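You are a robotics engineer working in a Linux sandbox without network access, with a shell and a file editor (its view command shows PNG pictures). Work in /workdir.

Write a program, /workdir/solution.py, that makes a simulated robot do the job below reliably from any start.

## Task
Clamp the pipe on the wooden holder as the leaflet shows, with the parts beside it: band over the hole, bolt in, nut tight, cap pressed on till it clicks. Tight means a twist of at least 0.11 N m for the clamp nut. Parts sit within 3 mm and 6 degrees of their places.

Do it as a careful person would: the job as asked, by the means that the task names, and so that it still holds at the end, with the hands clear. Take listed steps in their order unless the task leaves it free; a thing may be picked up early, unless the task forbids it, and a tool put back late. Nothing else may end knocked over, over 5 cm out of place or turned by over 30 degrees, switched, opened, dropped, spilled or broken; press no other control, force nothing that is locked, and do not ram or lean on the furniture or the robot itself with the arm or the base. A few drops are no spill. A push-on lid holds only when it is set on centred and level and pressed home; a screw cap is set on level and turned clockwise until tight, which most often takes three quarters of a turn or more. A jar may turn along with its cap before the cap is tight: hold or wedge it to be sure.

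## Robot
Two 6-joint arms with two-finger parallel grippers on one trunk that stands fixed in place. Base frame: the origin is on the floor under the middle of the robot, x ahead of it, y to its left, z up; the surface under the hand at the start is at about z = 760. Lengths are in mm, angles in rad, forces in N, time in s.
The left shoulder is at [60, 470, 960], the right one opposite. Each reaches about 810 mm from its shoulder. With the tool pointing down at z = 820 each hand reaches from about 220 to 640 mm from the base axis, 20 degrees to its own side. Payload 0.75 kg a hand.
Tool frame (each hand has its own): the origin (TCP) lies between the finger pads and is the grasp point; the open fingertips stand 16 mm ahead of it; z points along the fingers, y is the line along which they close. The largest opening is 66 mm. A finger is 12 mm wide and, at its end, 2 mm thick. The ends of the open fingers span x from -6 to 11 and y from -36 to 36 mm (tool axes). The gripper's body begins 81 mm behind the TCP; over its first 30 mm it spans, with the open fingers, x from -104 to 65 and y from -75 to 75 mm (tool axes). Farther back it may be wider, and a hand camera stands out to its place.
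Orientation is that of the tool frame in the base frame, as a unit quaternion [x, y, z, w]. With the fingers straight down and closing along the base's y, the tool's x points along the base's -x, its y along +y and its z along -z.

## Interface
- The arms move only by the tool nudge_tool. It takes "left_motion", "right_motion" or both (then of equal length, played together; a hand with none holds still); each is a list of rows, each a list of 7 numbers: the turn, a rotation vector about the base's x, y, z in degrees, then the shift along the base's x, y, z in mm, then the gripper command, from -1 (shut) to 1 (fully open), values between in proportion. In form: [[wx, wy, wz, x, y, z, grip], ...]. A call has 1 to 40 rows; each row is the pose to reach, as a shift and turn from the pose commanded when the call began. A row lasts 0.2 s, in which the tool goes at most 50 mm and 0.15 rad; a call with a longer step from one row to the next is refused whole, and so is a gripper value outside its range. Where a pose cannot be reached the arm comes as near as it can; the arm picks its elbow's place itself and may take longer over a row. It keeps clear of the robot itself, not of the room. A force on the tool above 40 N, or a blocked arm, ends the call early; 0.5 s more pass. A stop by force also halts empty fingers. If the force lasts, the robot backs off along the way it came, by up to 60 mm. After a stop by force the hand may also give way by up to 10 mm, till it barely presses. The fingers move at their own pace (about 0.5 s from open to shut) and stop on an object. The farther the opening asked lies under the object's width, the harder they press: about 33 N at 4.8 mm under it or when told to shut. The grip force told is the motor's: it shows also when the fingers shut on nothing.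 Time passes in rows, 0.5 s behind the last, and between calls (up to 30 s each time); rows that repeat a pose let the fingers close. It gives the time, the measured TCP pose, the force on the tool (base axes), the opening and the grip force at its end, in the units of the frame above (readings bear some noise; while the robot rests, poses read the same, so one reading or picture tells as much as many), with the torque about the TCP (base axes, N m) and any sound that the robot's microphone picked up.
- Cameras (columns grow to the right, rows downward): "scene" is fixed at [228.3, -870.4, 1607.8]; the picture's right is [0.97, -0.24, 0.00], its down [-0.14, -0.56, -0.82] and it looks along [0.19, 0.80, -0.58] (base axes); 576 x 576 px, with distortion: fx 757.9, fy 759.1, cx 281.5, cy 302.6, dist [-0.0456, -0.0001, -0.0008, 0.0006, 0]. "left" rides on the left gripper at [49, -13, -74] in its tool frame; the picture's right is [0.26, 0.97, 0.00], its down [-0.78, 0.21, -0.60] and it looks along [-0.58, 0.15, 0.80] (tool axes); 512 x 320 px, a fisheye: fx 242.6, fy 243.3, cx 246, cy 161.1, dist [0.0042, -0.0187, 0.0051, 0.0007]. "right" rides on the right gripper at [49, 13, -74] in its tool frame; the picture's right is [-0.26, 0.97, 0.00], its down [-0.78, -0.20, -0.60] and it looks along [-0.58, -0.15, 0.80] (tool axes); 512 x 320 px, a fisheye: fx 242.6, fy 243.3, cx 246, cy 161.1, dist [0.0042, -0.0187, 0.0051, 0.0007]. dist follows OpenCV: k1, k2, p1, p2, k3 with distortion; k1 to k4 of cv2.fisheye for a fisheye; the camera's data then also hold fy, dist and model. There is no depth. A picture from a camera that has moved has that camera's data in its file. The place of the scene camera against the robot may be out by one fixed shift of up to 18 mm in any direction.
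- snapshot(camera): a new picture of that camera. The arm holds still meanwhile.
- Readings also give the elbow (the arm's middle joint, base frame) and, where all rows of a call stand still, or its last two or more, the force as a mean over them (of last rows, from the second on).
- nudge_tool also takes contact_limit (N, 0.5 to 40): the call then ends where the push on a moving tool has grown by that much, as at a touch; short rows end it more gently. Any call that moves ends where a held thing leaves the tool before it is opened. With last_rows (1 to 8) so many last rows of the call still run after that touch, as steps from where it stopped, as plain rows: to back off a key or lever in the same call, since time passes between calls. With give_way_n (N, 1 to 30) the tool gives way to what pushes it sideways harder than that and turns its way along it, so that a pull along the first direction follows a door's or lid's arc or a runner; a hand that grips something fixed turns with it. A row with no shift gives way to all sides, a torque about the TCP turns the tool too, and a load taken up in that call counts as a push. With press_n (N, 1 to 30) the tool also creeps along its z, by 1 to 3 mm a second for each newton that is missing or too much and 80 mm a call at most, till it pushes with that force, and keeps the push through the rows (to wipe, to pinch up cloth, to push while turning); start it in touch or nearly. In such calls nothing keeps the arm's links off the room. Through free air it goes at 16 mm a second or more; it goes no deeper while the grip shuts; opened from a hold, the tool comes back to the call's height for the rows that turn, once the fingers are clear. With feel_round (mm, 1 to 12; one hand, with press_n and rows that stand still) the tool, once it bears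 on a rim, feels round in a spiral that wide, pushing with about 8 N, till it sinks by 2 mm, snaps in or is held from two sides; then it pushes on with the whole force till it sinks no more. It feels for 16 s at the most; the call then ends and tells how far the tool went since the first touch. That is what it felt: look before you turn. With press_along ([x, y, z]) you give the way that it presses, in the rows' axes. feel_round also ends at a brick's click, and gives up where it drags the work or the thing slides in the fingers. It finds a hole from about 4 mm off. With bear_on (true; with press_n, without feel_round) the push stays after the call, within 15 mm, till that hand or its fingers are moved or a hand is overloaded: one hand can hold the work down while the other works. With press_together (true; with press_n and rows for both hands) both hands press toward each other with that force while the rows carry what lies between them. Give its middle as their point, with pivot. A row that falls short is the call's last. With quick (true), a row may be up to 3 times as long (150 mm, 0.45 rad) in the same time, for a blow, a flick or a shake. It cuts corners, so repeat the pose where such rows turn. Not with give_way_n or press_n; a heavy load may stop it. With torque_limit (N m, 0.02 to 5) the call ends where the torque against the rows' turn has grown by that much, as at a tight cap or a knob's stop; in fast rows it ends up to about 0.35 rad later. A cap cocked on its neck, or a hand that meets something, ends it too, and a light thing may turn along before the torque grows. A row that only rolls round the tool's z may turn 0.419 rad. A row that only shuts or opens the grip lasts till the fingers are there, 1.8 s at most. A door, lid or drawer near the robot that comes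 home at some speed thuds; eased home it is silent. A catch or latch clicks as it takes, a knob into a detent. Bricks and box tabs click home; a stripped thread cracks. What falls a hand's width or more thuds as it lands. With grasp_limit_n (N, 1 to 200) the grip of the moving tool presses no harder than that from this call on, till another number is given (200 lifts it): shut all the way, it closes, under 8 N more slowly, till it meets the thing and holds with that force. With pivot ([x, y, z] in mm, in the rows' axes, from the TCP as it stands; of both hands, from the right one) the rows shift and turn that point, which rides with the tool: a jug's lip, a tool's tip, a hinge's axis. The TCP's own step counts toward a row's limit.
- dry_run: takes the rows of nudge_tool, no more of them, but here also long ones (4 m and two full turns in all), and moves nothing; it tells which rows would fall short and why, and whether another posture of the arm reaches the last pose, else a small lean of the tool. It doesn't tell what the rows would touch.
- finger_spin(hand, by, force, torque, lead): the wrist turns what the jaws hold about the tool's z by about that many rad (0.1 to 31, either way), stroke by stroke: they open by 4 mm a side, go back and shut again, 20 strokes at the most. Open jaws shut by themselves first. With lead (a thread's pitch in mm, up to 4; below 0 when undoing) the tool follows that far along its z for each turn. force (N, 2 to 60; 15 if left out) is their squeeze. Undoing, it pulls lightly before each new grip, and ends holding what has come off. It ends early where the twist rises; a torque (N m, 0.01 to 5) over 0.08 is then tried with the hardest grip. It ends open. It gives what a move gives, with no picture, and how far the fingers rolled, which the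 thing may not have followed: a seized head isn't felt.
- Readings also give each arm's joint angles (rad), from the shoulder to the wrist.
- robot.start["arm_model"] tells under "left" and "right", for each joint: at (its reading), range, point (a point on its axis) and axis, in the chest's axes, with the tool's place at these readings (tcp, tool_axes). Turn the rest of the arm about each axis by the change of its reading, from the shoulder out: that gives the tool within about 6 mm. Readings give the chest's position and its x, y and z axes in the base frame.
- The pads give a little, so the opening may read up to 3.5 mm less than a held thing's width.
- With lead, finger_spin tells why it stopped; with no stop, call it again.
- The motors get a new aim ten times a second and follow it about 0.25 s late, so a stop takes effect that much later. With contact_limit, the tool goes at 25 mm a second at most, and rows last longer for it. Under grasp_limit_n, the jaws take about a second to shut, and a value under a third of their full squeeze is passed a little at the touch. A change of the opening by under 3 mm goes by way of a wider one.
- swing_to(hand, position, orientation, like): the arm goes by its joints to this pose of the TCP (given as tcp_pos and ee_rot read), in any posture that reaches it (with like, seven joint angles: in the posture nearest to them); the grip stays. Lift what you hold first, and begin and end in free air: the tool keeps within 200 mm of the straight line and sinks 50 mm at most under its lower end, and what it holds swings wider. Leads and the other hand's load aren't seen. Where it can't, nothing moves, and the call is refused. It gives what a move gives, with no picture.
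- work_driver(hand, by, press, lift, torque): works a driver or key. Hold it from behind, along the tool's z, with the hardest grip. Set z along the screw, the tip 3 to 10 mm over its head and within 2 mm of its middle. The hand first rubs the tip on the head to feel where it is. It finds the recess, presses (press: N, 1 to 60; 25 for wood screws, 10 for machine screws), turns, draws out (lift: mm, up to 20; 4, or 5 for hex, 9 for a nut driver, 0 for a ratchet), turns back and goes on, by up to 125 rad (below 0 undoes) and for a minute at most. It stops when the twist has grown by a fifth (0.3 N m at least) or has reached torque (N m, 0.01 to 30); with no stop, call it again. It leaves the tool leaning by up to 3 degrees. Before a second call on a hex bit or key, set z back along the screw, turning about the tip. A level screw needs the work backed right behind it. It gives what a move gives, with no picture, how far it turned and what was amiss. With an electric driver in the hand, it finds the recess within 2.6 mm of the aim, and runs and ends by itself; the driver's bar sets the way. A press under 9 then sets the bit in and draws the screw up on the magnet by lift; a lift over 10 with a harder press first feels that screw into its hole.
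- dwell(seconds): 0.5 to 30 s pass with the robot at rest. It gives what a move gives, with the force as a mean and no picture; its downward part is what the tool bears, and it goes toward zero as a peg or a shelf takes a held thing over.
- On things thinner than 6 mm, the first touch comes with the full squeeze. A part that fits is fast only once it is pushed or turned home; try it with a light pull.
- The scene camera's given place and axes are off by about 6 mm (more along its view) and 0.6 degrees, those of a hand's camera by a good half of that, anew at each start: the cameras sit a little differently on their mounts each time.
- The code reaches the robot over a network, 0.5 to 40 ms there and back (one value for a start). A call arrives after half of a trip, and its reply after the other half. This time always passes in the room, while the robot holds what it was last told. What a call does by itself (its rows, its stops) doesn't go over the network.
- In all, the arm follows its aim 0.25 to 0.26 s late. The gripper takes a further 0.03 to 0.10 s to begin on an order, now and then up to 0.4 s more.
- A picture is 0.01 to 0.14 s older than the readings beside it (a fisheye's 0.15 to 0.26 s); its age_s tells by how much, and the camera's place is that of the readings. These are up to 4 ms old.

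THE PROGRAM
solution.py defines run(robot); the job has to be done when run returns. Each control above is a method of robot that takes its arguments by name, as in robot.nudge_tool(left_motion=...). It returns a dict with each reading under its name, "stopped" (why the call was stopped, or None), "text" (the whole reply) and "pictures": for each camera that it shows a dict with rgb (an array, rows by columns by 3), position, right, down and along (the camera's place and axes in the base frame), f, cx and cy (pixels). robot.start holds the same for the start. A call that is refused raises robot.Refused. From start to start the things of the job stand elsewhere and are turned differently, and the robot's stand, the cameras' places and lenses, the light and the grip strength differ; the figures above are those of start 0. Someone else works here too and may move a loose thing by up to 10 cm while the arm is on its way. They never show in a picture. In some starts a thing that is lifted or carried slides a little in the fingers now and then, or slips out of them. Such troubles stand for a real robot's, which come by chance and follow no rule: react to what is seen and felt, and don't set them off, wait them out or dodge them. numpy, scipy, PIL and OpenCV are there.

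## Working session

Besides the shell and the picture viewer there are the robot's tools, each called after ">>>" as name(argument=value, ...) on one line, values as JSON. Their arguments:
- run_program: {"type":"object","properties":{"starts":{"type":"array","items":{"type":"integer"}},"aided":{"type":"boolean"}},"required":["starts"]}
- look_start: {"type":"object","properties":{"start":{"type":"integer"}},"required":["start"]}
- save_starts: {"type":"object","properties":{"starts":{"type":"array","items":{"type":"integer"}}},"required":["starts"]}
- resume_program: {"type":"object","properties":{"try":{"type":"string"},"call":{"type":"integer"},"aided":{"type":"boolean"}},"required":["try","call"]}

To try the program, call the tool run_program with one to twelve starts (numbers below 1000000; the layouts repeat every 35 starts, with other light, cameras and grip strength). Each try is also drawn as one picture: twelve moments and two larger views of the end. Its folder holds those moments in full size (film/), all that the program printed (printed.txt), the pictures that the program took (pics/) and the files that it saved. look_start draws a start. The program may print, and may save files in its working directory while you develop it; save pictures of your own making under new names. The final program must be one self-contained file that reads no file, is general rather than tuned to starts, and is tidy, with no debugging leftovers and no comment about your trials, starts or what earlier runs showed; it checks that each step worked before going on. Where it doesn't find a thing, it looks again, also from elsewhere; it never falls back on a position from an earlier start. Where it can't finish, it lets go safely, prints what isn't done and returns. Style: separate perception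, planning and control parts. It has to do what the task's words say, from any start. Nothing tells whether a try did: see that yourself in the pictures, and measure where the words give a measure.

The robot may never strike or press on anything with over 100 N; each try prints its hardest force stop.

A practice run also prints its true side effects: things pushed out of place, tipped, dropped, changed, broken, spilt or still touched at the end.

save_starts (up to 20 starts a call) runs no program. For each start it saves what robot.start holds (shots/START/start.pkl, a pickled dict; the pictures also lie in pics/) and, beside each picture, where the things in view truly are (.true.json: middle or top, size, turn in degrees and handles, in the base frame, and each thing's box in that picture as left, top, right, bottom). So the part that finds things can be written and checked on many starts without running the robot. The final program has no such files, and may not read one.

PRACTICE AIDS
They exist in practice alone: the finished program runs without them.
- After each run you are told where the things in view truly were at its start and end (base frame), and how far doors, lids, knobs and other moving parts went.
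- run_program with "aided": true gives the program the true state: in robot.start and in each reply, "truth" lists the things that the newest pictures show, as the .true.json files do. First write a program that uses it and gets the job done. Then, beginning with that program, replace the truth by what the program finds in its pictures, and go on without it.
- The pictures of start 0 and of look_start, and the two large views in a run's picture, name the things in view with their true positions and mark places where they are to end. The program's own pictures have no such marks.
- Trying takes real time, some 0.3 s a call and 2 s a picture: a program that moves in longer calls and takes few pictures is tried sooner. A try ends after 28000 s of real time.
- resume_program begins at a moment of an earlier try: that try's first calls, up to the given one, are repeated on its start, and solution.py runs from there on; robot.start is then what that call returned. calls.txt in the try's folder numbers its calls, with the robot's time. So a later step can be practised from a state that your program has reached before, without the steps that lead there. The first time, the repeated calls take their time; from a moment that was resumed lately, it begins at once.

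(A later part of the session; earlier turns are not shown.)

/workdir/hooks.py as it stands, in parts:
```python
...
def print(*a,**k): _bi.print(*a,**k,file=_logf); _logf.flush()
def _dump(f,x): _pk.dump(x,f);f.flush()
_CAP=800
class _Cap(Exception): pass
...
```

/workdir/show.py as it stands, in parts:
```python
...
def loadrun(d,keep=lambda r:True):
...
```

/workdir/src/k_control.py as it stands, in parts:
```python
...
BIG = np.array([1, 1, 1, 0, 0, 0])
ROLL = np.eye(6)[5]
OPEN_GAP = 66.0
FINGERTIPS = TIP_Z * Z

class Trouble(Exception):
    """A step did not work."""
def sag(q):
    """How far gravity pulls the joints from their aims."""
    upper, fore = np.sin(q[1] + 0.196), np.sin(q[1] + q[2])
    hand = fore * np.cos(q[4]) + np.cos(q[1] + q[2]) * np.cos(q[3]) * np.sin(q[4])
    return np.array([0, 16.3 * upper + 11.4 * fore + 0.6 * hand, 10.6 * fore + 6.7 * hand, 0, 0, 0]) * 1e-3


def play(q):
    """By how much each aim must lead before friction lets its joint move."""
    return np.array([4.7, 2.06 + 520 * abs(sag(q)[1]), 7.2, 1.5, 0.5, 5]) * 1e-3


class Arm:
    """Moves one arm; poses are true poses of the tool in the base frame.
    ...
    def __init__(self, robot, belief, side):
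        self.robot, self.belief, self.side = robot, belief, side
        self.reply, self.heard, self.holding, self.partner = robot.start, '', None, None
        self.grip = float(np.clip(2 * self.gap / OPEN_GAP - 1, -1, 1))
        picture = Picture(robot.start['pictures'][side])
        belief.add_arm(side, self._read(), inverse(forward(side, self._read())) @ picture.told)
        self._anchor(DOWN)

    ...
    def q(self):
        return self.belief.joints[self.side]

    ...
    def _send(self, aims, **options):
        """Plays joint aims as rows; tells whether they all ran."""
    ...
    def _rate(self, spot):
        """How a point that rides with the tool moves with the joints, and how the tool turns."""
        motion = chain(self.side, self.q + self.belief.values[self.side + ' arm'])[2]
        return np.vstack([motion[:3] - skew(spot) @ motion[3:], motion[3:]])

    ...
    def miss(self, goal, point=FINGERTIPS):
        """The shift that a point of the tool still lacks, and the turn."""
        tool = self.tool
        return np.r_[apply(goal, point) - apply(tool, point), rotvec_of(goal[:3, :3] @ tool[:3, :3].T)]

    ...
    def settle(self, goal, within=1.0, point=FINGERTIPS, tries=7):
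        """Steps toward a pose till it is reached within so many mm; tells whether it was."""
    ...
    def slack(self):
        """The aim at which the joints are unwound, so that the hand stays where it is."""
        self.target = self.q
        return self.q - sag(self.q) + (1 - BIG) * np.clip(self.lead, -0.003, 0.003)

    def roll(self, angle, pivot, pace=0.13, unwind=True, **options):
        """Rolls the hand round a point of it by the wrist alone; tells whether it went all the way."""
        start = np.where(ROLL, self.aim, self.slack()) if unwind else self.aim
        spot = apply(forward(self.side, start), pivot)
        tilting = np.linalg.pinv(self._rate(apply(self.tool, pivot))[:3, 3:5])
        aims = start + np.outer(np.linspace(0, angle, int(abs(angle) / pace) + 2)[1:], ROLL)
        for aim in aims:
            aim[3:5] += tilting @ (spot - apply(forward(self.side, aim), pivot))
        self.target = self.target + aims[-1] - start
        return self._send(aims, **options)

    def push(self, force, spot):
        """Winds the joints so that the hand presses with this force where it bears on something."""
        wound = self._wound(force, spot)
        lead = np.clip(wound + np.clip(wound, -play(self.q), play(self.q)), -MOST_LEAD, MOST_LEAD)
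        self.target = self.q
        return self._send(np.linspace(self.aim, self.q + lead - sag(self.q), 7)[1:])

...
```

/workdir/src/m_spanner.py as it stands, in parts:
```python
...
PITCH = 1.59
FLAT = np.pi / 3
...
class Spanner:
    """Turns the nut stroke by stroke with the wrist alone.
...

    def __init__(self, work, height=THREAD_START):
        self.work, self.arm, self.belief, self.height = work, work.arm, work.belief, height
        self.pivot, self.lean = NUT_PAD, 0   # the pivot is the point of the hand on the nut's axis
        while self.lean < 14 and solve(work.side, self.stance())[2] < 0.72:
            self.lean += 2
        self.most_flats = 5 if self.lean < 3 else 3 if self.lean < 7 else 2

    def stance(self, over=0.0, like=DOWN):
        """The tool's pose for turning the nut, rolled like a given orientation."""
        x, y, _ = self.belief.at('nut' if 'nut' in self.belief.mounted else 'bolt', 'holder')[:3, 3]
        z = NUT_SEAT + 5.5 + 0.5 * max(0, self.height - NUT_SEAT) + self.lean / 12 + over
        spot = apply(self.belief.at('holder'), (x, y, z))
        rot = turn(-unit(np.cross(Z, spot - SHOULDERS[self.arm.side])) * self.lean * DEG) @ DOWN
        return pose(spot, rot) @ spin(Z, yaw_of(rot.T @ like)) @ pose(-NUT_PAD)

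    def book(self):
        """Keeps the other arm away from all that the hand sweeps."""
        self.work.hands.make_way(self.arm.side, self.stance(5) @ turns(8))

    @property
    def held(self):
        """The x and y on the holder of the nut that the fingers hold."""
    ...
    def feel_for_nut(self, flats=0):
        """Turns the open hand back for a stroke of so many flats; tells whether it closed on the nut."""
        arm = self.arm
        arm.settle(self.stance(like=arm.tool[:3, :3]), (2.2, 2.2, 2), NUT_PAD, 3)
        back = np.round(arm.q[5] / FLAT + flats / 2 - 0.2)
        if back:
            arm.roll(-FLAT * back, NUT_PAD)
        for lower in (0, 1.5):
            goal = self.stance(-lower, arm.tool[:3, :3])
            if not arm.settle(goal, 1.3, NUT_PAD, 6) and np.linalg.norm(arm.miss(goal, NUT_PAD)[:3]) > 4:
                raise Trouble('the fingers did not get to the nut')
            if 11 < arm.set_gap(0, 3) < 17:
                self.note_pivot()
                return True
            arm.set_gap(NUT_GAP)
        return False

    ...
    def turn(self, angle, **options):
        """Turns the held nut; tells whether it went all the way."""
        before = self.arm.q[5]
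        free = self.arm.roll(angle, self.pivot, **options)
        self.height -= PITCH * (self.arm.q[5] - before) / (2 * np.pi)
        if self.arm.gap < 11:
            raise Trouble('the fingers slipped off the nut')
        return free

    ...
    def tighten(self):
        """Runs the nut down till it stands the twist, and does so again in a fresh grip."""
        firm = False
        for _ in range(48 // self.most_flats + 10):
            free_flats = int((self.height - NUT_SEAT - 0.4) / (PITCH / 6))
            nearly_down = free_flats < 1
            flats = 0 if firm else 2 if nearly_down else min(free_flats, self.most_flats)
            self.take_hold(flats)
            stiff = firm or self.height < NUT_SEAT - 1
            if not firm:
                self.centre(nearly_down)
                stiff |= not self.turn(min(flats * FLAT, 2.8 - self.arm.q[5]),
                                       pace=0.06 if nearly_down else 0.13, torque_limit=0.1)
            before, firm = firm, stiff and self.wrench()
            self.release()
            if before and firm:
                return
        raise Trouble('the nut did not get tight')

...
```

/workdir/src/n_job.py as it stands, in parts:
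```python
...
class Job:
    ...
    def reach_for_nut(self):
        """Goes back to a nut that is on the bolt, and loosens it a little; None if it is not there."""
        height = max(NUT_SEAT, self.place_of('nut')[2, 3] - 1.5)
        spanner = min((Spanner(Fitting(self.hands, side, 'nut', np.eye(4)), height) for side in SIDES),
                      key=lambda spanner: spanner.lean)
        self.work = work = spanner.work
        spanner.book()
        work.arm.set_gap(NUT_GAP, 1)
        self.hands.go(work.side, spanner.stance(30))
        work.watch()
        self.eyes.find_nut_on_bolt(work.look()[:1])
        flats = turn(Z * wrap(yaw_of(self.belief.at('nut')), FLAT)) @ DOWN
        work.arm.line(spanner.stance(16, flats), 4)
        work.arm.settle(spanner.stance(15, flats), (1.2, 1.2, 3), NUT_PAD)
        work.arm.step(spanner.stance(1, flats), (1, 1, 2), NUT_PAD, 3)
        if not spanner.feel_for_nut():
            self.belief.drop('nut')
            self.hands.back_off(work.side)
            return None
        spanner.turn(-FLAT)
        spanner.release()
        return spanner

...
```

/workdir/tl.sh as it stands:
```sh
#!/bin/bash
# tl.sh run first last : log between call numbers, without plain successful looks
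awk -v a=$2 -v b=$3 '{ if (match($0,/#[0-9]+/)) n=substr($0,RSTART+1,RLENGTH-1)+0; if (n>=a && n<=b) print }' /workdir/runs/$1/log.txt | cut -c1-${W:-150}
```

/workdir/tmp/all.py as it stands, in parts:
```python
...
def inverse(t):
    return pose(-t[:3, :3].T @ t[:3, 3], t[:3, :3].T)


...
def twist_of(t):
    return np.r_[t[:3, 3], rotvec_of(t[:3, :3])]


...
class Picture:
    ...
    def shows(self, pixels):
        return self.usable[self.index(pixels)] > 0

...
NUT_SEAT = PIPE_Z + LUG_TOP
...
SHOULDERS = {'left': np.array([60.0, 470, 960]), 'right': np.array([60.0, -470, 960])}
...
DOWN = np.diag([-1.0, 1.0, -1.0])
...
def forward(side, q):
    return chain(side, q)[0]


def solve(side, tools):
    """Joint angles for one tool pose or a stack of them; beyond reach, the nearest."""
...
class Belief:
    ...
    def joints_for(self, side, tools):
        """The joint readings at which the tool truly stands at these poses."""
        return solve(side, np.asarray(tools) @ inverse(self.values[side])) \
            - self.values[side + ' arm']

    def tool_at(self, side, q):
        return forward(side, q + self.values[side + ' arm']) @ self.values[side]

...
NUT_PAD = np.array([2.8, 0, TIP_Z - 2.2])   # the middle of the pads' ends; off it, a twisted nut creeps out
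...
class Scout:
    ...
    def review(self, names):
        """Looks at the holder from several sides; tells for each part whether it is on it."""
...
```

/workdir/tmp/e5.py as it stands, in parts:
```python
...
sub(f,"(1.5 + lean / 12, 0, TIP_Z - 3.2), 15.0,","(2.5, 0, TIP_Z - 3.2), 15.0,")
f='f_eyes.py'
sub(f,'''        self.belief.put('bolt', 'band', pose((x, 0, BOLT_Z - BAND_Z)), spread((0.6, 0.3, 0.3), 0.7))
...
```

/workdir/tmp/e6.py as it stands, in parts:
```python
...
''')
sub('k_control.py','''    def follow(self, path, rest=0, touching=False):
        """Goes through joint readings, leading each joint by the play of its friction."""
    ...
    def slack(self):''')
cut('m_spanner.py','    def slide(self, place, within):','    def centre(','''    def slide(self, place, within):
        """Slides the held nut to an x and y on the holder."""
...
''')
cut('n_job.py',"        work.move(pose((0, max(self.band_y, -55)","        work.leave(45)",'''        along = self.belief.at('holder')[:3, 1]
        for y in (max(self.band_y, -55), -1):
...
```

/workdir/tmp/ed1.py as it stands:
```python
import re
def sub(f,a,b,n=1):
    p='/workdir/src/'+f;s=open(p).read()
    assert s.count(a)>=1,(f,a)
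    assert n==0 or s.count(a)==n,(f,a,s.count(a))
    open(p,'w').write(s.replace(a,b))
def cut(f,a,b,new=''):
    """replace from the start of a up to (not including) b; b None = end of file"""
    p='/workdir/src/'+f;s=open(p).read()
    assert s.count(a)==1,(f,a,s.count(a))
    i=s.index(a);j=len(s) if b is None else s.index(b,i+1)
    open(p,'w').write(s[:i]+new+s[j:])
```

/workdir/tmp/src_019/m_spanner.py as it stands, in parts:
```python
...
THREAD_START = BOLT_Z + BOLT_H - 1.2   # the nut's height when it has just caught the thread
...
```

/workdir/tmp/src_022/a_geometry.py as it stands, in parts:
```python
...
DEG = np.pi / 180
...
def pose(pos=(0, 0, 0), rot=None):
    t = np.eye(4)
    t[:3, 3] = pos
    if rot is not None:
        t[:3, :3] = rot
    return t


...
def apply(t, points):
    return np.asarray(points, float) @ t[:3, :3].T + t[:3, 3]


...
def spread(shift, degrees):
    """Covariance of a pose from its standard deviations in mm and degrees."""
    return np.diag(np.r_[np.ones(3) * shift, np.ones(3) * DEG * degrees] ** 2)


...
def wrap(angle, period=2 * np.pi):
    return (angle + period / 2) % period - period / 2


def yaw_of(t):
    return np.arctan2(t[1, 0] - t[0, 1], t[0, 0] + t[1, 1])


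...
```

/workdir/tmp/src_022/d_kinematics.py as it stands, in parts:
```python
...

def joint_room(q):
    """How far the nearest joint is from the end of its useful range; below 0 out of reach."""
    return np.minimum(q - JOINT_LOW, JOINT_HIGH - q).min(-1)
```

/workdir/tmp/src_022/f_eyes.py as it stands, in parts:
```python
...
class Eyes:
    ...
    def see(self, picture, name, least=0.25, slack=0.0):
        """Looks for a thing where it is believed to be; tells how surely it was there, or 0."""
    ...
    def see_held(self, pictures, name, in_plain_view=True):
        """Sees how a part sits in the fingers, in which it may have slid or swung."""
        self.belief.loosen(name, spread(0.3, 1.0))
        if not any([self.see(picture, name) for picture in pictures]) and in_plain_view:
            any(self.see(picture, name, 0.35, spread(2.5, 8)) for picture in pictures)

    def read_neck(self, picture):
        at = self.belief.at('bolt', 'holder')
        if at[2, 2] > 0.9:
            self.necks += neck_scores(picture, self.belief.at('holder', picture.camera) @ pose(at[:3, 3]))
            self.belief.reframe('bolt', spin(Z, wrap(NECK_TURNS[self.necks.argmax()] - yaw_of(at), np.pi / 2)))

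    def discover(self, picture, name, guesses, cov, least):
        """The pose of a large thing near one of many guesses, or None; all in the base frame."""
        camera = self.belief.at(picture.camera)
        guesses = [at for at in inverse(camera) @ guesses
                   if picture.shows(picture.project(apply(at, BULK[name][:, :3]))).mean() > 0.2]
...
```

```bash
cd /workdir && grep -n "def wrap" -A4 src/a_geometry.py && cat > tmp/e7.py <<'E'
import sys; sys.path.insert(0,'tmp')
from ed1 import *
sub('f_eyes.py','''            any(self.see(picture, name, 0.35, spread(2.5, 8)) for picture in pictures)
''','''            any(self.see(picture, name, 0.35, spread(2.5, 8)) for picture in pictures)
        self.centre_in_fingers(name)

    def centre_in_fingers(self, name):
        """The pads keep a round part's axis midway between them, more exactly than a picture shows."""
        at = self.belief.values[name]
        axis = at[:3, 1 if name == 'band' else 2]
        grip = at[:3, 3] + axis * (axis @ (12 * Z - at[:3, 3]))
        if abs(axis[1]) < 0.15 and abs(grip[1]) < 5:
            centred = pose(grip * (1, 0, 1), turn(np.cross(axis, axis * (1, 0, 1))))
            self.belief.values[name] = centred @ pose(-grip) @ at
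''')
cut('k_control.py','    def roll(self','    def push(','''    def roll(self, angle, pivot, pace=0.13, unwind=True, sway=0.0, **options):
        """Turns the downward hand clockwise round a point of it; tells whether it went all the way.

        Only the wrist moves, and near the middle of its range the waist too, by sway times as much.
        """
        start = np.where(ROLL, self.aim, self.slack()) if unwind else self.aim
        first = forward(self.side, start)
        wrist = np.linalg.inv(self._rate(apply(self.tool, pivot))[[0, 1, 5], 3:])
        angles = np.linspace(0, angle, int(abs(angle) / pace) + 2)[1:]
        aims = start + np.outer(angles, ROLL)
        aims[:, 0] += sway * (np.clip(aims[:, 5], -SWING, SWING) - np.clip(start[5], -SWING, SWING))
        for (aim, turned), _ in itertools.product(zip(aims, angles), range(3)):
            tool = forward(self.side, aim)
            aim[3:] += wrist @ np.r_[apply(first - tool, pivot)[:2], wrap(yaw_of(first) - turned - yaw_of(tool))]
        self.target = self.target + aims[-1] - start
        aims[:, 0] += unwind * np.sign(aims[:, 0] - start[0]) * play(start)[0]
        return self._send(aims, **options)

''')
sub('k_control.py','ROLL = np.eye(6)[5]\n','ROLL = np.eye(6)[5]\nSWING = 0.62       # how far a leaning hand swings round a nut, either way\n')
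cut('m_spanner.py','    def __init__(self, work','    def book(','''    def __init__(self, work, height=THREAD_START):
        self.work, self.arm, self.belief, self.height = work, work.arm, work.belief, height
        self.pivot = NUT_PAD   # the point of the hand that lies on the nut's axis
        self.bearing = np.arctan2(*(self.belief.at('bolt')[:3, 3] - SHOULDERS[work.side])[1::-1])
        self.lean, self.sway = 0, 0.0
        while self.lean < 14 and solve(work.side, self.stance(yaw=self.bearing))[2] < 0.72:
            self.lean += 2
        self.most_flats = 5 if self.lean < 3 else 3 if self.lean < 7 else 1
        if self.most_flats == 1:
            self.sway = 0.41 * np.tan(self.lean * DEG)

    def stance(self, over=0.0, yaw=None):
        """The tool's pose for turning the nut. A hand that must lean far keeps its jaws level."""
        x, y, _ = self.belief.at('nut' if 'nut' in self.belief.mounted else 'bolt', 'holder')[:3, 3]
        z = NUT_SEAT + 5.5 + 0.5 * max(0, self.height - NUT_SEAT) + self.lean / 12 + over
        swing = wrap((yaw_of(self.arm.tool) + np.pi if yaw is None else yaw) - self.bearing)
        aside = np.tan(np.clip(swing, -SWING, SWING)) if self.sway else 0
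        rot = turn(Z * self.bearing) @ turn((aside * X - Y) * self.lean * DEG) @ turn(Z * swing) @ DOWN
        return pose(apply(self.belief.at('holder'), (x, y, z)), rot) @ pose(-NUT_PAD)

''')
cut('m_spanner.py','        arm.settle(self.stance(like=','            if 11 <','''        arm.settle(self.stance(), (2.2, 2.2, 2), NUT_PAD, 3)
        back = np.round(arm.q[5] / FLAT + min(flats / 2 + 0.1, 2.3))
        if back:
            arm.roll(-FLAT * back, NUT_PAD, sway=self.sway)
        for lower in (0, 1.5):
            goal = self.stance(-lower)
            if not arm.settle(goal, 1.3, NUT_PAD, 10) and np.linalg.norm(arm.miss(goal, NUT_PAD)[:3]) > 4:
                raise Trouble('the fingers did not get to the nut')
''')
sub('m_spanner.py','''        free = self.arm.roll(angle, self.pivot, **options)
        self.height -= PITCH * (self.arm.q[5] - before) / (2 * np.pi)''','''        free = self.arm.roll(angle, self.pivot, sway=self.sway, **options)
        self.height -= PITCH * (self.arm.q[5] - before) / (1 + self.sway) / (2 * np.pi)''')
sub('m_spanner.py',"flats = 0 if firm else 2 if nearly_down else min(free_flats, self.most_flats)","flats = 0 if firm else min(2 if nearly_down else free_flats, self.most_flats)")
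sub('m_spanner.py','''self.turn(min(flats * FLAT, 2.8 - self.arm.q[5]),
                                       pace''','''self.turn(flats * FLAT / 2 - self.arm.q[5],
                                       pace''')
sub('n_job.py','spanner.stance(30))','spanner.stance(30, spanner.bearing))')
sub('n_job.py',"flats = turn(Z * wrap(yaw_of(self.belief.at('nut')), FLAT)) @ DOWN","flats = spanner.bearing + wrap(yaw_of(self.belief.at('nut')) - spanner.bearing, FLAT)")
sub('n_job.py','spanner.turn(-FLAT)','spanner.turn(-FLAT / 2)')
E
python3 tmp/e7.py; grep -n "def apply" -A5 src/a_geometry.py;  grep -n "def yaw_of" -A3 src/a_geometry.py; grep -n "stance" src/*.py
```

```text
83:def wrap(angle, period=2 * np.pi):
84-    return (angle + period / 2) % period - period / 2
85-
86-
87-def yaw_of(t):
50:def apply(t, points):
51-    return np.asarray(points, float) @ t[:3, :3].T + t[:3, 3]
52-
53-
54-def twist_pose(d):
55-    """The pose of a small motion given as (shift, rotation vector)."""
87:def yaw_of(t):
88-    return np.arctan2(t[1, 0] - t[0, 1], t[0, 0] + t[1, 1])
89-
90-
src/g_search.py:134:        room = cv2.distanceTransform(np.pad(clear, 1), cv2.DIST_L2, 3)[1:-1, 1:-1] * self.CELL
src/h_plan.py:76:        """The least distance of the hand from the table and all things, for each pose."""
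src/h_plan.py:134:    def view(self, side, target, distance, bearing, dip, stiffness=1.0, over=30.0):
src/h_plan.py:143:        cameras[:, :3, 3] = target - rot[..., 0] * distance * (1 + off[:, 3:])
src/m_handling.py:37:    def view(self, side, point, distance, **way):
src/m_handling.py:41:        goal = self.planner.view(side, point, distance, **way)
src/m_scout.py:19:    def picture_of(self, point, distance, sides=None, slant=0.0, **way):
src/m_scout.py:25:            if hands.view(side, point, distance, bearing=easy_bearing(side, point) + slant, **way):
src/m_spanner.py:24:        while self.lean < 14 and solve(work.side, self.stance(yaw=self.bearing))[2] < 0.72:
src/m_spanner.py:30:    def stance(self, over=0.0, yaw=None):
src/m_spanner.py:41:        self.work.hands.make_way(self.arm.side, self.stance(5) @ turns(8))
src/m_spanner.py:57:        arm.settle(self.stance(), (2.2, 2.2, 2), NUT_PAD, 3)
src/m_spanner.py:62:            goal = self.stance(-lower)
src/n_job.py:303:        self.hands.go(work.side, spanner.stance(30, spanner.bearing))
src/n_job.py:307:        work.arm.line(spanner.stance(16, flats), 4)
src/n_job.py:308:        work.arm.settle(spanner.stance(15, flats), (1.2, 1.2, 3), NUT_PAD)
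src/n_job.py:309:        work.arm.step(spanner.stance(1, flats), (1, 1, 2), NUT_PAD, 3)
```

```bash
cd /workdir && cat > tmp/e8.py <<'E'
import sys; sys.path.insert(0,'tmp')
from ed1 import *
sub('d_kinematics.py','def joint_room(q):','''def heading_of(tool):
    """How far a downward hand is turned from DOWN, counterclockwise."""
    return np.arctan2(-tool[0, 1], tool[1, 1])


def joint_room(q):''')
sub('k_control.py','''            aim[3:] += wrist @ np.r_[apply(first - tool, pivot)[:2], wrap(yaw_of(first) - turned - yaw_of(tool))]
''','''            short = wrap(heading_of(first) - turned - heading_of(tool))
            aim[3:] += wrist @ np.r_[apply(first - tool, pivot)[:2], short]
''')
sub('m_spanner.py','(yaw_of(self.arm.tool) + np.pi if yaw is None else yaw)','(heading_of(self.arm.tool) if heading is None else heading)')
sub('m_spanner.py','over=0.0, yaw=None','over=0.0, heading=None')
sub('m_spanner.py','self.stance(yaw=self.bearing)','self.stance(0, self.bearing)')
sub('m_spanner.py','self.stance(5) @','self.stance(5, self.bearing) @')
E
python3 tmp/e8.py; cat > tmp/c1.py <<'E'
from show import *
import types
for run,no in (('023_start2',232),('023_start5',330),('023_start11',230)):
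    R=loadrun('runs/'+run,lambda r:no<=r['no']<no+25);B=R[0]['after']
    side='right' if run.endswith('5') else 'left'
    arm=Arm.__new__(Arm);arm.belief=B;arm.side=side
    def send(aims,**o):
        global last
        last=np.array(aims);return True
    arm._send=send
    sp=Spanner(types.SimpleNamespace(arm=arm,belief=B,side=side));print(run,'lean',sp.lean,sp.sway,sp.bearing/DEG)
    h=sp.most_flats*FLAT/2
    q=B.joints_for(side,sp.stance(0,sp.bearing+h));B.joints[side]=q;arm.aim=q-sag(q);arm.target=q
    arm.roll(2*h,NUT_PAD,sway=sp.sway,pace=2*h/5.5)
    for a in [arm.aim,*last]:
        a=a+sag(q);a[0]-=play(q)[0]*(abs(a[0]-q[0])>1e-9)
        t=B.tool_at(side,a);s=sp.stance(0,heading_of(t))
        print(np.round(a,3),'pad',np.round(apply(inverse(B.at('holder'))@t,NUT_PAD),1),'head %.1f jaws tilt %.1f'%((heading_of(t)-sp.bearing)/DEG,t[2,1]/DEG),'off stance',np.round(twist_of(inverse(s)@t)[3:]/DEG,1))
E
./py tmp/c1.py
```

```text
023_start2 lean 14 0.10222448116570408 -47.96096056337136
[-0.9   0.96  0.76  0.2   1.16 -0.62] pad [-36.8  -4.7  68.6] head 30.0 jaws tilt -0.0 off stance [0. 0. 0.]
[-0.89  0.96  0.76  0.14  1.16 -0.41] pad [-36.9  -5.   67.3] head 19.9 jaws tilt 0.0 off stance [-0.   0.1  0. ]
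[-0.87  0.96  0.76  0.08  1.16 -0.2 ] pad [-36.9  -5.3  66.6] head 9.8 jaws tilt -0.4 off stance [ 0.4  0.2 -0.1]
[-0.85  0.96  0.76  0.02  1.15  0.  ] pad [-37.   -5.6  66.5] head -0.2 jaws tilt -0.9 off stance [ 0.9  0.1 -0.2]
[-0.83  0.96  0.76 -0.04  1.15  0.21] pad [-37.  -6.  67.] head -10.3 jaws tilt -1.5 off stance [ 1.4 -0.2 -0.4]
[-0.81  0.96  0.76 -0.11  1.16  0.42] pad [-37.   -6.4  68.1] head -20.4 jaws tilt -1.8 off stance [ 1.7 -0.6 -0.5]
[-0.8   0.96  0.76 -0.17  1.16  0.63] pad [-37.1  -6.8  69.7] head -30.5 jaws tilt -1.6 off stance [ 1.5 -1.  -0.5]
023_start5 lean 10 0.07229406209047064 52.149951037179235
[ 0.87  0.95  0.78  0.14  1.25 -0.62] pad [-35.6   3.8  68.2] head 30.0 jaws tilt 0.0 off stance [-0. -0. -0.]
[ 0.88  0.95  0.78  0.1   1.25 -0.42] pad [-35.5   3.9  67.6] head 20.0 jaws tilt 0.1 off stance [-0.1 -0.   0. ]
[ 0.89  0.95  0.78  0.06  1.25 -0.23] pad [-35.4   4.   67.3] head 10.0 jaws tilt -0.1 off stance [ 0.1 -0.  -0. ]
[ 0.91  0.95  0.78  0.02  1.25 -0.03] pad [-35.3   4.1  67.3] head 0.1 jaws tilt -0.4 off stance [ 0.4 -0.1 -0.1]
[ 0.92  0.95  0.78 -0.02  1.25  0.17] pad [-35.2   4.2  67.5] head -9.9 jaws tilt -0.7 off stance [ 0.7 -0.3 -0.1]
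[ 0.93  0.95  0.78 -0.06  1.25  0.36] pad [-35.1   4.4  68. ] head -19.9 jaws tilt -0.8 off stance [ 0.8 -0.5 -0.2]
[ 0.94  0.95  0.78 -0.1   1.25  0.56] pad [-35.    4.5  68.7] head -29.8 jaws tilt -0.6 off stance [ 0.6 -0.7 -0.1]
023_start11 lean 0 0.0 -31.81696123504383
[-0.56  0.63  1.37  0.03  1.16 -2.63] pad [-34.5  -2.1  67.4] head 150.0 jaws tilt 0.0 off stance [-0. -0.  0.]
[-0.56  0.63  1.37  0.04  1.15 -1.76] pad [-34.4  -2.   67.4] head 100.0 jaws tilt -0.6 off stance [ 0.6 -0.4 -0. ]
[-0.56  0.63  1.37  0.03  1.14 -0.89] pad [-34.3  -2.   67.4] head 50.0 jaws tilt -0.6 off stance [ 0.6 -1.  -0. ]
[-0.56  0.63  1.37  0.02  1.13 -0.01] pad [-34.2  -2.1  67.4] head 0.0 jaws tilt -0.2 off stance [ 0.2 -1.5 -0. ]
[-0.56  0.63  1.37  0.01  1.14  0.87] pad [-34.3  -2.2  67.4] head -50.0 jaws tilt 0.5 off stance [-0.5 -1.5  0. ]
[-0.56  0.63  1.37  0.01  1.15  1.74] pad [-34.4  -2.2  67.4] head -99.9 jaws tilt 0.9 off stance [-0.9 -0.9  0. ]
[-0.56  0.63  1.37  0.01  1.16  2.61] pad [-34.5  -2.2  67.4] head 210.0 jaws tilt 0.7 off stance [-0.7 -0.3  0. ]
```

```bash
cd /workdir && cat > tmp/e9.py <<'E'
import sys; sys.path.insert(0,'tmp')
from ed1 import *
sub('k_control.py','''        first = forward(self.side, start)
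        wrist = np.linalg.inv(self._rate(apply(self.tool, pivot))[[0, 1, 5], 3:])
''','''        first = self.tool
        wrist = np.linalg.inv(self._rate(apply(first, pivot))[[0, 1, 5], 3:])
''')
sub('k_control.py','''            tool = forward(self.side, aim)
            short''','''            tool = self.belief.tool_at(self.side, self.q + aim - start)
            short''')
E
python3 tmp/e9.py; ./py tmp/c1.py | cut -c1-100 | head -16;  python3 build.py hooks.py && python3 lint.py | grep -v "unknown attribute"; sed -i 's/^_CAP=800/_CAP=950/' hooks.py; python3 build.py hooks.py
```

```text
023_start2 lean 14 0.10222448116570408 -47.96096056337136
[-0.9   0.96  0.76  0.2   1.16 -0.62] pad [-36.8  -4.7  68.6] head 30.0 jaws tilt -0.0 off stance [0
[-0.89  0.96  0.76  0.14  1.16 -0.42] pad [-36.8  -4.7  67.3] head 20.0 jaws tilt 0.1 off stance [-0
[-0.87  0.96  0.76  0.08  1.16 -0.21] pad [-36.8  -4.7  66.6] head 10.0 jaws tilt -0.3 off stance [ 
[-0.85  0.96  0.76  0.02  1.16 -0.  ] pad [-36.8  -4.7  66.4] head -0.0 jaws tilt -0.8 off stance [ 
[-0.83  0.96  0.76 -0.04  1.16  0.21] pad [-36.9  -4.7  66.7] head -10.0 jaws tilt -1.3 off stance [
[-0.81  0.96  0.76 -0.1   1.16  0.41] pad [-37.   -4.6  67.6] head -20.0 jaws tilt -1.7 off stance [
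[-0.8   0.96  0.76 -0.16  1.17  0.62] pad [-37.2  -4.5  69.1] head -30.1 jaws tilt -1.6 off stance [
023_start5 lean 10 0.07229406209047064 52.149951037179235
[ 0.87  0.95  0.78  0.14  1.25 -0.62] pad [-35.6   3.8  68.2] head 30.0 jaws tilt 0.0 off stance [-0
[ 0.88  0.95  0.78  0.1   1.25 -0.42] pad [-35.6   3.8  67.6] head 20.0 jaws tilt 0.1 off stance [-0
[ 0.89  0.95  0.78  0.06  1.25 -0.22] pad [-35.6   3.8  67.3] head 10.0 jaws tilt -0.1 off stance [ 
[ 0.91  0.95  0.78  0.02  1.25 -0.03] pad [-35.6   3.8  67.2] head -0.0 jaws tilt -0.4 off stance [ 
[ 0.92  0.95  0.78 -0.02  1.25  0.17] pad [-35.6   3.8  67.4] head -10.0 jaws tilt -0.7 off stance [
[ 0.93  0.95  0.78 -0.06  1.25  0.37] pad [-35.7   3.7  67.8] head -20.0 jaws tilt -0.9 off stance [
[ 0.94  0.95  0.78 -0.1   1.25  0.56] pad [-35.7   3.7  68.6] head -30.0 jaws tilt -0.7 off stance [
unused globals ['run']
unused methods []
unused attrs []
lines 2696 longest 118
```

>>> run_program(starts=[2,12,7,1,8,22], aided=true)

```text
start 2: the program ran to its end; ended at 1628 s after 922 calls; force stops 0; side effects: none; picture: runs/024_start2/film.png
truly, at the start (base frame, mm): steel band clamp middle [517.0, -202.0, 773.0], turned -128.0 degrees; short carriage bolt middle [435.0, -69.0, 775.0], turned 64.0 degrees; clamp nut middle [357.0, -28.0, 764.0], turned -120.0 degrees; white end cap middle [369.0, -178.0, 773.0], turned -124.0 degrees; tall socket middle [382.0, 36.0, 792.0], turned -97.0 degrees; clamp leaflet middle [676.0, 50.0, 854.0], turned -99.0 degrees; spare repair clamp sprung half middle [426.0, -681.0, 990.0], turned to 16.4 degrees (shut 0.0, open 60.0); spare repair clamp middle [420.0, -682.0, 965.0], turned -80.0 degrees
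truly, at the end (base frame, mm): steel band clamp middle [500.0, 10.0, 810.0], turned -90.0 degrees; short carriage bolt middle [481.0, 10.0, 813.0], turned -97.0 degrees; clamp nut middle [481.0, 10.0, 821.0], turned 20.0 degrees; white end cap middle [516.0, -64.0, 810.0], turned 0.0 degrees; spare repair clamp sprung half middle [426.0, -681.0, 990.0], turned to 16.4 degrees (shut 0.0, open 60.0); spare repair clamp middle [420.0, -682.0, 965.0], turned -80.0 degrees; tall socket middle [382.0, 36.0, 792.0], turned -97.0 degrees
truly, parts that move: spare repair clamp sprung half turns from 0 (shut) to 60 (open) degrees: 16.4 at the start, 16.4 to 16.4 on the way, 16.4 at the end

start 12: the program ran to its end; ended at 779 s after 325 calls; force stops 0; side effects: none; picture: runs/024_start12/film.png
truly, at the start (base frame, mm): steel band clamp middle [453.0, -127.0, 773.0], turned -118.0 degrees; short carriage bolt middle [363.0, -140.0, 775.0], turned 133.0 degrees; clamp nut middle [392.0, -3.0, 764.0], turned -109.0 degrees; white end cap middle [504.0, -221.0, 773.0], turned 3.0 degrees; tall socket middle [394.0, 65.0, 792.0], turned -120.0 degrees; clamp leaflet middle [681.0, 60.0, 854.0], turned -88.0 degrees; spare repair clamp sprung half middle [426.0, -631.0, 990.0], turned to 16.4 degrees (shut 0.0, open 60.0); spare repair clamp middle [420.0, -632.0, 965.0], turned -80.0 degrees
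truly, at the end (base frame, mm): steel band clamp middle [500.0, 59.0, 808.0], turned -90.0 degrees; short carriage bolt middle [356.0, -42.0, 768.0], turned 133.0 degrees; clamp nut middle [392.0, -3.0, 764.0], turned -109.0 degrees; white end cap middle [504.0, -221.0, 773.0], turned 3.0 degrees; spare repair clamp sprung half middle [426.0, -631.0, 990.0], turned to 16.4 degrees (shut 0.0, open 60.0); spare repair clamp middle [420.0, -632.0, 965.0], turned -80.0 degrees; tall socket middle [394.0, 65.0, 792.0], turned -120.0 degrees; carriage bolt middle [389.0, -747.0, 968.0], turned 120.0 degrees
truly, parts that move: spare repair clamp sprung half turns from 0 (shut) to 60 (open) degrees: 16.4 at the start, 16.4 to 16.4 on the way, 16.4 at the end

start 7: the program ran to its end; ended at 966 s after 571 calls; force stops 0; side effects: none; picture: runs/024_start7/film.png
truly, at the start (base frame, mm): steel band clamp middle [573.0, -161.0, 773.0], turned -100.0 degrees; short carriage bolt middle [350.0, -61.0, 775.0], turned -99.0 degrees; clamp nut middle [375.0, 74.0, 764.0], turned 118.0 degrees; white end cap middle [389.0, -252.0, 773.0], turned 98.0 degrees; tall socket middle [358.0, 144.0, 792.0], turned -120.0 degrees; clamp leaflet middle [605.0, 150.0, 854.0], turned -94.0 degrees
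truly, at the end (base frame, mm): steel band clamp middle [450.0, 10.0, 810.0], turned -90.0 degrees; short carriage bolt middle [430.0, 10.0, 813.0], turned -96.0 degrees; clamp nut middle [430.0, 10.0, 821.0], turned 24.0 degrees; white end cap middle [466.0, -64.0, 810.0], turned -180.0 degrees; tall socket middle [358.0, 144.0, 792.0], turned -120.0 degrees; spare repair clamp sprung half middle [376.0, -681.0, 990.0], turned to 16.4 degrees (shut 0.0, open 60.0); spare repair clamp middle [370.0, -682.0, 965.0], turned -80.0 degrees; clamp leaflet middle [605.0, 150.0, 854.0], turned -94.0 degrees
truly, parts that move: spare repair clamp sprung half turns from 0 (shut) to 60 (open) degrees: 16.4 at the start, 16.4 to 16.4 on the way, 16.4 at the end; blue bleed cock turns from 0 (shut) to 90 (open) degrees: 0 at the start, 0 to 0 on the way, 0 at the end; red supply valve lever turns from 0 (shut) to 90 (open) degrees: 0 at the start, 0 to 0 on the way, 0 at the end; hose connector release collar slides from 0 (shut) to 4 (open) mm: -0 at the start, -0 to -0 on the way, -0 at the end

start 1: the program ran to its end; ended at 863 s after 418 calls; force stops 0; side effects: none; picture: runs/024_start1/film.png
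truly, at the start (base frame, mm): steel band clamp middle [538.0, -51.0, 773.0], turned -117.0 degrees; short carriage bolt middle [448.0, -21.0, 775.0], turned 52.0 degrees; clamp nut middle [425.0, 73.0, 764.0], turned -29.0 degrees; white end cap middle [518.0, -222.0, 773.0], turned -159.0 degrees; tall socket middle [441.0, 191.0, 792.0], turned -64.0 degrees; clamp leaflet middle [683.0, 225.0, 854.0], turned -94.0 degrees; spare repair clamp sprung half middle [426.0, -581.0, 990.0], turned to 16.4 degrees (shut 0.0, open 60.0)
truly, at the end (base frame, mm): steel band clamp middle [500.0, 110.0, 810.0], turned -90.0 degrees; short carriage bolt middle [482.0, 110.0, 813.0], turned 84.0 degrees; clamp nut middle [482.0, 110.0, 821.0], turned 49.0 degrees; white end cap middle [516.0, 36.0, 810.0], turned 180.0 degrees; spare repair clamp sprung half middle [426.0, -581.0, 990.0], turned to 16.4 degrees (shut 0.0, open 60.0); spare repair clamp middle [420.0, -582.0, 965.0], turned -80.0 degrees; tall socket middle [441.0, 191.0, 792.0], turned -64.0 degrees; carriage bolt middle [389.0, -697.0, 968.0], turned 120.0 degrees; steel parts dish middle [620.0, -590.0, 981.0], turned -90.0 degrees
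truly, parts that move: spare repair clamp sprung half turns from 0 (shut) to 60 (open) degrees: 16.4 at the start, 16.4 to 16.4 on the way, 16.4 at the end; blue bleed cock turns from 0 (shut) to 90 (open) degrees: 0 at the start, 0 to 0 on the way, 0 at the end

start 8: the program ran to its end; ended at 729 s after 376 calls; force stops 0; side effects: none; picture: runs/024_start8/film.png
truly, at the start (base frame, mm): steel band clamp middle [570.0, -87.0, 773.0], turned -78.0 degrees; short carriage bolt middle [374.0, 14.0, 775.0], turned 40.0 degrees; clamp nut middle [429.0, -68.0, 764.0], turned 140.0 degrees; white end cap middle [483.0, -275.0, 773.0], turned -179.0 degrees; tall socket middle [299.0, 93.0, 792.0], turned -64.0 degrees; clamp leaflet middle [635.0, 149.0, 854.0], turned -70.0 degrees; spare repair clamp sprung half middle [376.0, -631.0, 990.0], turned to 16.4 degrees (shut 0.0, open 60.0); spare repair clamp middle [370.0, -632.0, 965.0], turned -80.0 degrees
truly, at the end (base frame, mm): steel band clamp middle [450.0, 59.0, 810.0], turned -90.0 degrees; short carriage bolt middle [432.0, 59.0, 813.0], turned -6.0 degrees; clamp nut middle [432.0, 59.0, 821.0], turned 21.0 degrees; white end cap middle [466.0, -14.0, 810.0], turned 0.0 degrees; spare repair clamp sprung half middle [376.0, -631.0, 990.0], turned to 16.4 degrees (shut 0.0, open 60.0); spare repair clamp middle [370.0, -632.0, 965.0], turned -80.0 degrees; tall socket middle [299.0, 93.0, 792.0], turned -64.0 degrees; steel parts dish middle [570.0, -640.0, 981.0], turned -90.0 degrees; carriage bolt middle [339.0, -747.0, 968.0], turned 120.0 degrees; 3/8 inch hex nut middle [338.0, -744.0, 968.0], turned 120.0 degrees; clamp leaflet middle [635.0, 149.0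, 854.0], turned -70.0 degrees
truly, parts that move: spare repair clamp sprung half turns from 0 (shut) to 60 (open) degrees: 16.4 at the start, 16.4 to 16.4 on the way, 16.4 at the end; red supply valve lever turns from 0 (shut) to 90 (open) degrees: 0 at the start, 0 to 0 on the way, 0 at the end; blue bleed cock turns from 0 (shut) to 90 (open) degrees: 0 at the start, 0 to 0 on the way, 0 at the end; hose connector release collar slides from 0 (shut) to 4 (open) mm: -0 at the start, -0 to -0 on the way, -0 at the end; gauge needle turns from 0 (shut) to 270 (open) degrees: -0 at the start, -0 to -0 on the way, -0 at the end

start 22: the program ran to its end; ended at 2202 s after 843 calls; force stops 0; side effects: none; picture: runs/024_start22/film.png
truly, at the start (base frame, mm): steel band clamp middle [582.0, -63.0, 773.0], turned -114.0 degrees; short carriage bolt middle [384.0, -29.0, 775.0], turned 55.0 degrees; clamp nut middle [429.0, 35.0, 764.0], turned -87.0 degrees; white end cap middle [476.0, 33.0, 773.0], turned -30.0 degrees; tall socket middle [393.0, 165.0, 792.0], turned -69.0 degrees; clamp leaflet middle [664.0, 186.0, 854.0], turned -85.0 degrees; spare repair clamp sprung half middle [426.0, -531.0, 990.0], turned to 16.4 degrees (shut 0.0, open 60.0); spare repair clamp middle [420.0, -532.0, 965.0], turned -80.0 degrees
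truly, at the end (base frame, mm): steel band clamp middle [500.0, 160.0, 810.0], turned -90.0 degrees; short carriage bolt middle [482.0, 160.0, 813.0], turned 173.0 degrees; clamp nut middle [482.0, 160.0, 821.0], turned -130.0 degrees; white end cap middle [516.0, 86.0, 810.0], turned -180.0 degrees; spare repair clamp sprung half middle [426.0, -531.0, 990.0], turned to 16.4 degrees (shut 0.0, open 60.0); spare repair clamp middle [420.0, -532.0, 965.0], turned -80.0 degrees; tall socket middle [393.0, 165.0, 792.0], turned -69.0 degrees; steel parts dish middle [620.0, -540.0, 981.0], turned -90.0 degrees; small 7/16 inch socket middle [500.0, -680.0, 974.0], turned -90.0 degrees
truly, parts that move: spare repair clamp sprung half turns from 0 (shut) to 60 (open) degrees: 16.4 at the start, 16.4 to 16.4 on the way, 16.4 at the end; blue bleed cock turns from 0 (shut) to 90 (open) degrees: 0 at the start, 0 to 0 on the way, 0 at the end; hose connector release collar slides from 0 (shut) to 4 (open) mm: -0 at the start, -0 to -0 on the way, -0 at the end
```

```bash
cd /workdir; cat > sm.sh <<'E'
#!/bin/bash
# sm.sh run : summary of all starts of a run
for d in /workdir/runs/$1_start*; do echo "== $(basename $d) $(grep LAYOUT $d/log.txt) $(grep -E '^FIT_' $d/log.txt | awk '{printf "%s%s ",substr($1,5,2),$2}')"; grep -E "Setback|END|Not done|CAPPED|MOVED|Trace|review.*False|limit at|blocked" $d/log.txt | cut -c1-${W:-110}; done
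E
chmod +x sm.sh; ./sm.sh 024
```

```text
== 024_start1 LAYOUT 1 [517.3, 109.7] BA#55 BO#128 NU#212 CA#377 
  MOVED nut [425.0, 73.0, 764.0] -> [426.0, 152.0, 764.0] -30.0 0 at #213
  #377 review {'band': np.True_, 'bolt': np.True_, 'nut': np.False_}
END calls 418 wall 1128 cpu 95 mem 229 {'nudge_tool': (279, 852), 'snapshot': (139, 177)}
== 024_start12 LAYOUT 12 [517.3, 59.7] BA#30 BO#97 BO#177 BO#191 BO#205 BO#219 BO#233 BO#247 BO#261 BO#275 BO#289 BO#303 BO#317 
  MOVED bolt [335.0, -57.0, 775.0] -> [356.0, -42.0, 768.0] 133.0 103 at #146
Setback: no arm can bring the bolt to its place.
Setback: no arm can bring the bolt to its place.
Setback: no arm can bring the bolt to its place.
Setback: no arm can bring the bolt to its place.
Setback: no arm can bring the bolt to its place.
Setback: no arm can bring the bolt to its place.
Setback: no arm can bring the bolt to its place.
Setback: no arm can bring the bolt to its place.
Setback: no arm can bring the bolt to its place.
Setback: no arm can bring the bolt to its place.
Setback: no arm can bring the bolt to its place.
Setback: no arm can bring the bolt to its place.
Not done: bolt, nut, cap.
END calls 325 wall 859 cpu 65 mem 192 {'nudge_tool': (200, 630), 'snapshot': (125, 159)}
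== 024_start2 LAYOUT 2 [517.3, 9.700000000000003] BA#30 BO#99 NU#173 NU#464 NU#637 NU#691 NU#734 NU#793 CA#856 
Setback: the fingers slipped off the nut.
Setback: the fingers slipped off the nut.
Setback: the fingers slipped off the nut.
Setback: the fingers slipped off the nut.
Setback: the fingers slipped off the nut.
  MOVED cap [369.0, -178.0, 773.0] -> [374.0, -127.0, 773.0] -116.0 0 at #862
END calls 922 wall 2092 cpu 216 mem 194 {'nudge_tool': (700, 1611), 'snapshot': (222, 255)}
== 024_start22 LAYOUT 22 [517.3, 159.7] BA#31 BO#102 BO#134 BO#455 NU#648 CA#798 
Setback: the bolt slipped out of the fingers.
  #134 review {'band': np.True_, 'bolt': np.False_}
Setback: the bolt was not found.
  #798 review {'band': np.True_, 'bolt': np.True_, 'nut': np.False_}
END calls 843 wall 2488 cpu 288 mem 273 {'nudge_tool': (544, 1835), 'snapshot': (299, 357)}
== 024_start7 LAYOUT 7 [467.29999999999995, 9.700000000000003] BA#30 BO#74 BO#157 NU#233 CA#532 
Setback: the bolt is not home.
END calls 571 wall 1375 cpu 116 mem 190 {'nudge_tool': (413, 1064), 'snapshot': (158, 192)}
== 024_start8 LAYOUT 8 [467.29999999999995, 59.7] BA#30 BO#78 NU#160 CA#333 
  #333 review {'band': np.True_, 'bolt': np.True_, 'nut': np.False_}
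END calls 376 wall 1007 cpu 87 mem 190 {'nudge_tool': (246, 761), 'snapshot': (130, 154)}
```

```bash
cd /workdir && W=170 ./tl.sh 024_start12 97 192 | cut -c1-140
```

```text
  #97 l band ok 0.35 n219 d0.5/0 (-0.0 -0.4 49.6) r-5.6 y-0 E(1.3 0.3 0.0) T t5 y0
FIT_BOLT  #97 t260
INSPECT bolt #97 t260
  #101 r bolt ok 0.55 n68 d0.9/42 (-153.2 -200.4 0.2) t0 y41 E(1.1 -0.7 0.2) T t0 y133
  #103 r bolt ok 0.51 n69 d1.0/0 (-153.6 -200.1 0.2) t0 y41 E(0.7 -0.3 0.2) T t0 y133
  #105 r bolt ok 0.51 n68 d1.1/0 (-153.4 -200.4 0.2) t0 y41 E(0.9 -0.6 0.2) T t0 y133
  #105 plan bolt ('right', 0, '(-181 -119 0)')
PICK right bolt #105 t287
  #108 r bolt ok 0.62 n68 d0.8/1 (-153.6 -200.3 0.2) t0 y40 E(0.7 -0.6 0.2) T t0 y133
  #110 r bolt ok 0.61 n68 d0.2/1 (-153.6 -200.4 0.2) t0 y41 E(0.7 -0.6 0.2) T t0 y133
  #113 r bolt ok 0.56 n68 d0.3/0 (-153.6 -200.3 0.2) t0 y41 E(0.7 -0.6 0.2) T t0 y133
  #114 settle r True n1 q2 1.64 (-1.1 -1.0 -1.0)(-0.5 0.0 0.5) F(-3 -4 1)
  #115 step r (-0.0 0.0 -0.0)(-0.3 -0.1 0.5) F(-2 -3 2) tip(-151.7 -198.6 25.7)
  #116 set_gap r 7.5 f 32.8
  #118 r bolt ok 0.42 n32 d1.4/2 (-153.1 -200.1 33.8) t2 y41 E(1.0 -0.9 -0.2) T t1 y133 slip(1 -0 -0 1 -2 -0)
PUT_DOWN right #118 t304
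  #120 r bolt ok 0.47 n32 d0.5/1 (-180.5 -117.8 25.6) t0 y0 E(0.7 -1.1 -0.4) T t2 y92 slip(1 -0 -0 -1 -2 -0)
  #121 line r (-0.2 0.8 -0.0)(-0.0 -0.1 0.4) F(1 2 3) tip(-178.9 -118.0 31.8)
  #122 line r (-0.1 0.4 1.7)(0.2 -0.0 -0.1) F(0 -2 6) tip(-179.0 -117.6 24.5)
INSPECT bolt #125 t319
  #128 r bolt ok 0.58 n68 d0.8/3 (-181.4 -117.4 0.2) t0 y3 E(0.9 -0.7 0.2) T t0 y92
  #130 r bolt ok 0.52 n69 d0.5/0 (-181.5 -117.2 0.2) t0 y3 E(0.8 -0.5 0.2) T t0 y92
  #132 r bolt ok 0.49 n68 d1.2/3 (-181.6 -117.5 0.2) t0 y0 E(0.7 -0.8 0.2) T t0 y92
  #132 plan bolt ('left', 9, False)
PICK left bolt #132 t334
  #136 l bolt ok 0.49 n69 d1.6/0 (-181.3 -117.2 0.2) t0 y-90 E(1.0 -0.5 0.2) T t0 y92
  #138 l bolt ok 0.47 n68 d1.3/0 (-181.4 -117.3 0.3) t0 y-90 E(0.9 -0.6 0.3) T t0 y92
  #141 l bolt ok 0.46 n67 d0.6/1 (-181.4 -117.2 0.3) t0 y-89 E(0.9 -0.5 0.3) T t0 y92
  #142 step l (-0.3 -0.5 0.5)(0.1 -0.2 -0.3) F(-2 4 2) tip(-179.9 -119.4 26.6)
  #145 settle l True n3 q2 0.86 (0.1 -0.4 0.8)(0.0 -0.2 0.0) F(4 -9 0)
  MOVED bolt [335.0, -57.0, 775.0] -> [356.0, -42.0, 768.0] 133.0 103 at #146
  #146 set_gap l 0.0 f 25.9
INSPECT bolt #148 t359
  #151 r bolt NO 0.09 n69 d0.0/0 (-181.4 -117.2 0.3) t0 y-89 E(-20.1 -15.5 7.3) T t103 y133
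SEARCH  #151 t371
  #161 l holder ok 0.52 n106 d3.3/0 
  #164 find bolt 0.52 ('(-172 -112 11)', 'T', '(-161 -102 8)') n5
INSPECT bolt #164 t410
  #166 r bolt ok 0.49 n54 d1.3/0 (-171.4 -111.3 10.9) t102 y35 E(1.9 -1.1 -0.1) T t103 y133
  #168 r bolt ok 0.44 n60 d0.7/0 (-171.5 -111.0 10.9) t102 y35 E(1.8 -0.8 -0.1) T t103 y133
  #170 r bolt ok 0.39 n60 d1.1/0 (-171.6 -111.0 10.8) t102 y35 E(1.7 -0.9 -0.2) T t103 y133
  #170 plan bolt None
Setback: no arm can bring the bolt to its place.
FREE_HANDS  #170 t427
TAKE_STOCK bolt #171 t432
  #173 l band ok 0.46 n211 d0.4/2 (0.1 -0.8 49.3) r-7.0 y-0 E(1.5 -0.0 -0.6) T t5 y0
  #175 l band ok 0.47 n213 d0.5/1 (0.1 -0.1 49.4) r-6.2 y-0 E(1.5 0.6 -0.4) T t5 y0
  #177 l band ok 0.37 n201 d0.2/3 (0.1 -1.1 49.3) r-7.6 y0 E(1.5 -0.5 -0.8) T t5 y0
  #177 review {'band': np.True_}
FIT_BOLT  #177 t448
INSPECT bolt #177 t448
  #180 r bolt ok 0.45 n53 d0.8/0 (-171.4 -110.9 10.8) t102 y35 E(1.9 -0.8 -0.2) T t103 y133
  #182 r bolt ok 0.44 n60 d0.9/0 (-171.5 -110.8 10.8) t102 y35 E(1.8 -0.6 -0.2) T t103 y133
  #184 r bolt ok 0.45 n60 d1.6/0 (-171.7 -110.9 10.8) t102 y35 E(1.6 -0.7 -0.2) T t103 y133
  #184 plan bolt None
Setback: no arm can bring the bolt to its place.
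FREE_HANDS  #184 t468
TAKE_STOCK bolt #185 t472
  #187 l band ok 0.46 n204 d0.5/0 (0.1 -0.8 49.4) r-7.9 y-0 E(1.5 -0.1 -0.8) T t5 y0
  #189 l band ok 0.48 n214 d0.5/2 (0.1 -0.1 49.4) r-6.6 y0 E(1.5 0.6 -0.5) T t5 y0
  #191 l band ok 0.39 n202 d0.3/1 (0.1 -1.2 49.3) r-8.5 y0 E(1.6 -0.6 -1.0) T t5 y0
  #191 review {'band': np.True_}
FIT_BOLT  #191 t487
INSPECT bolt #191 t487
```

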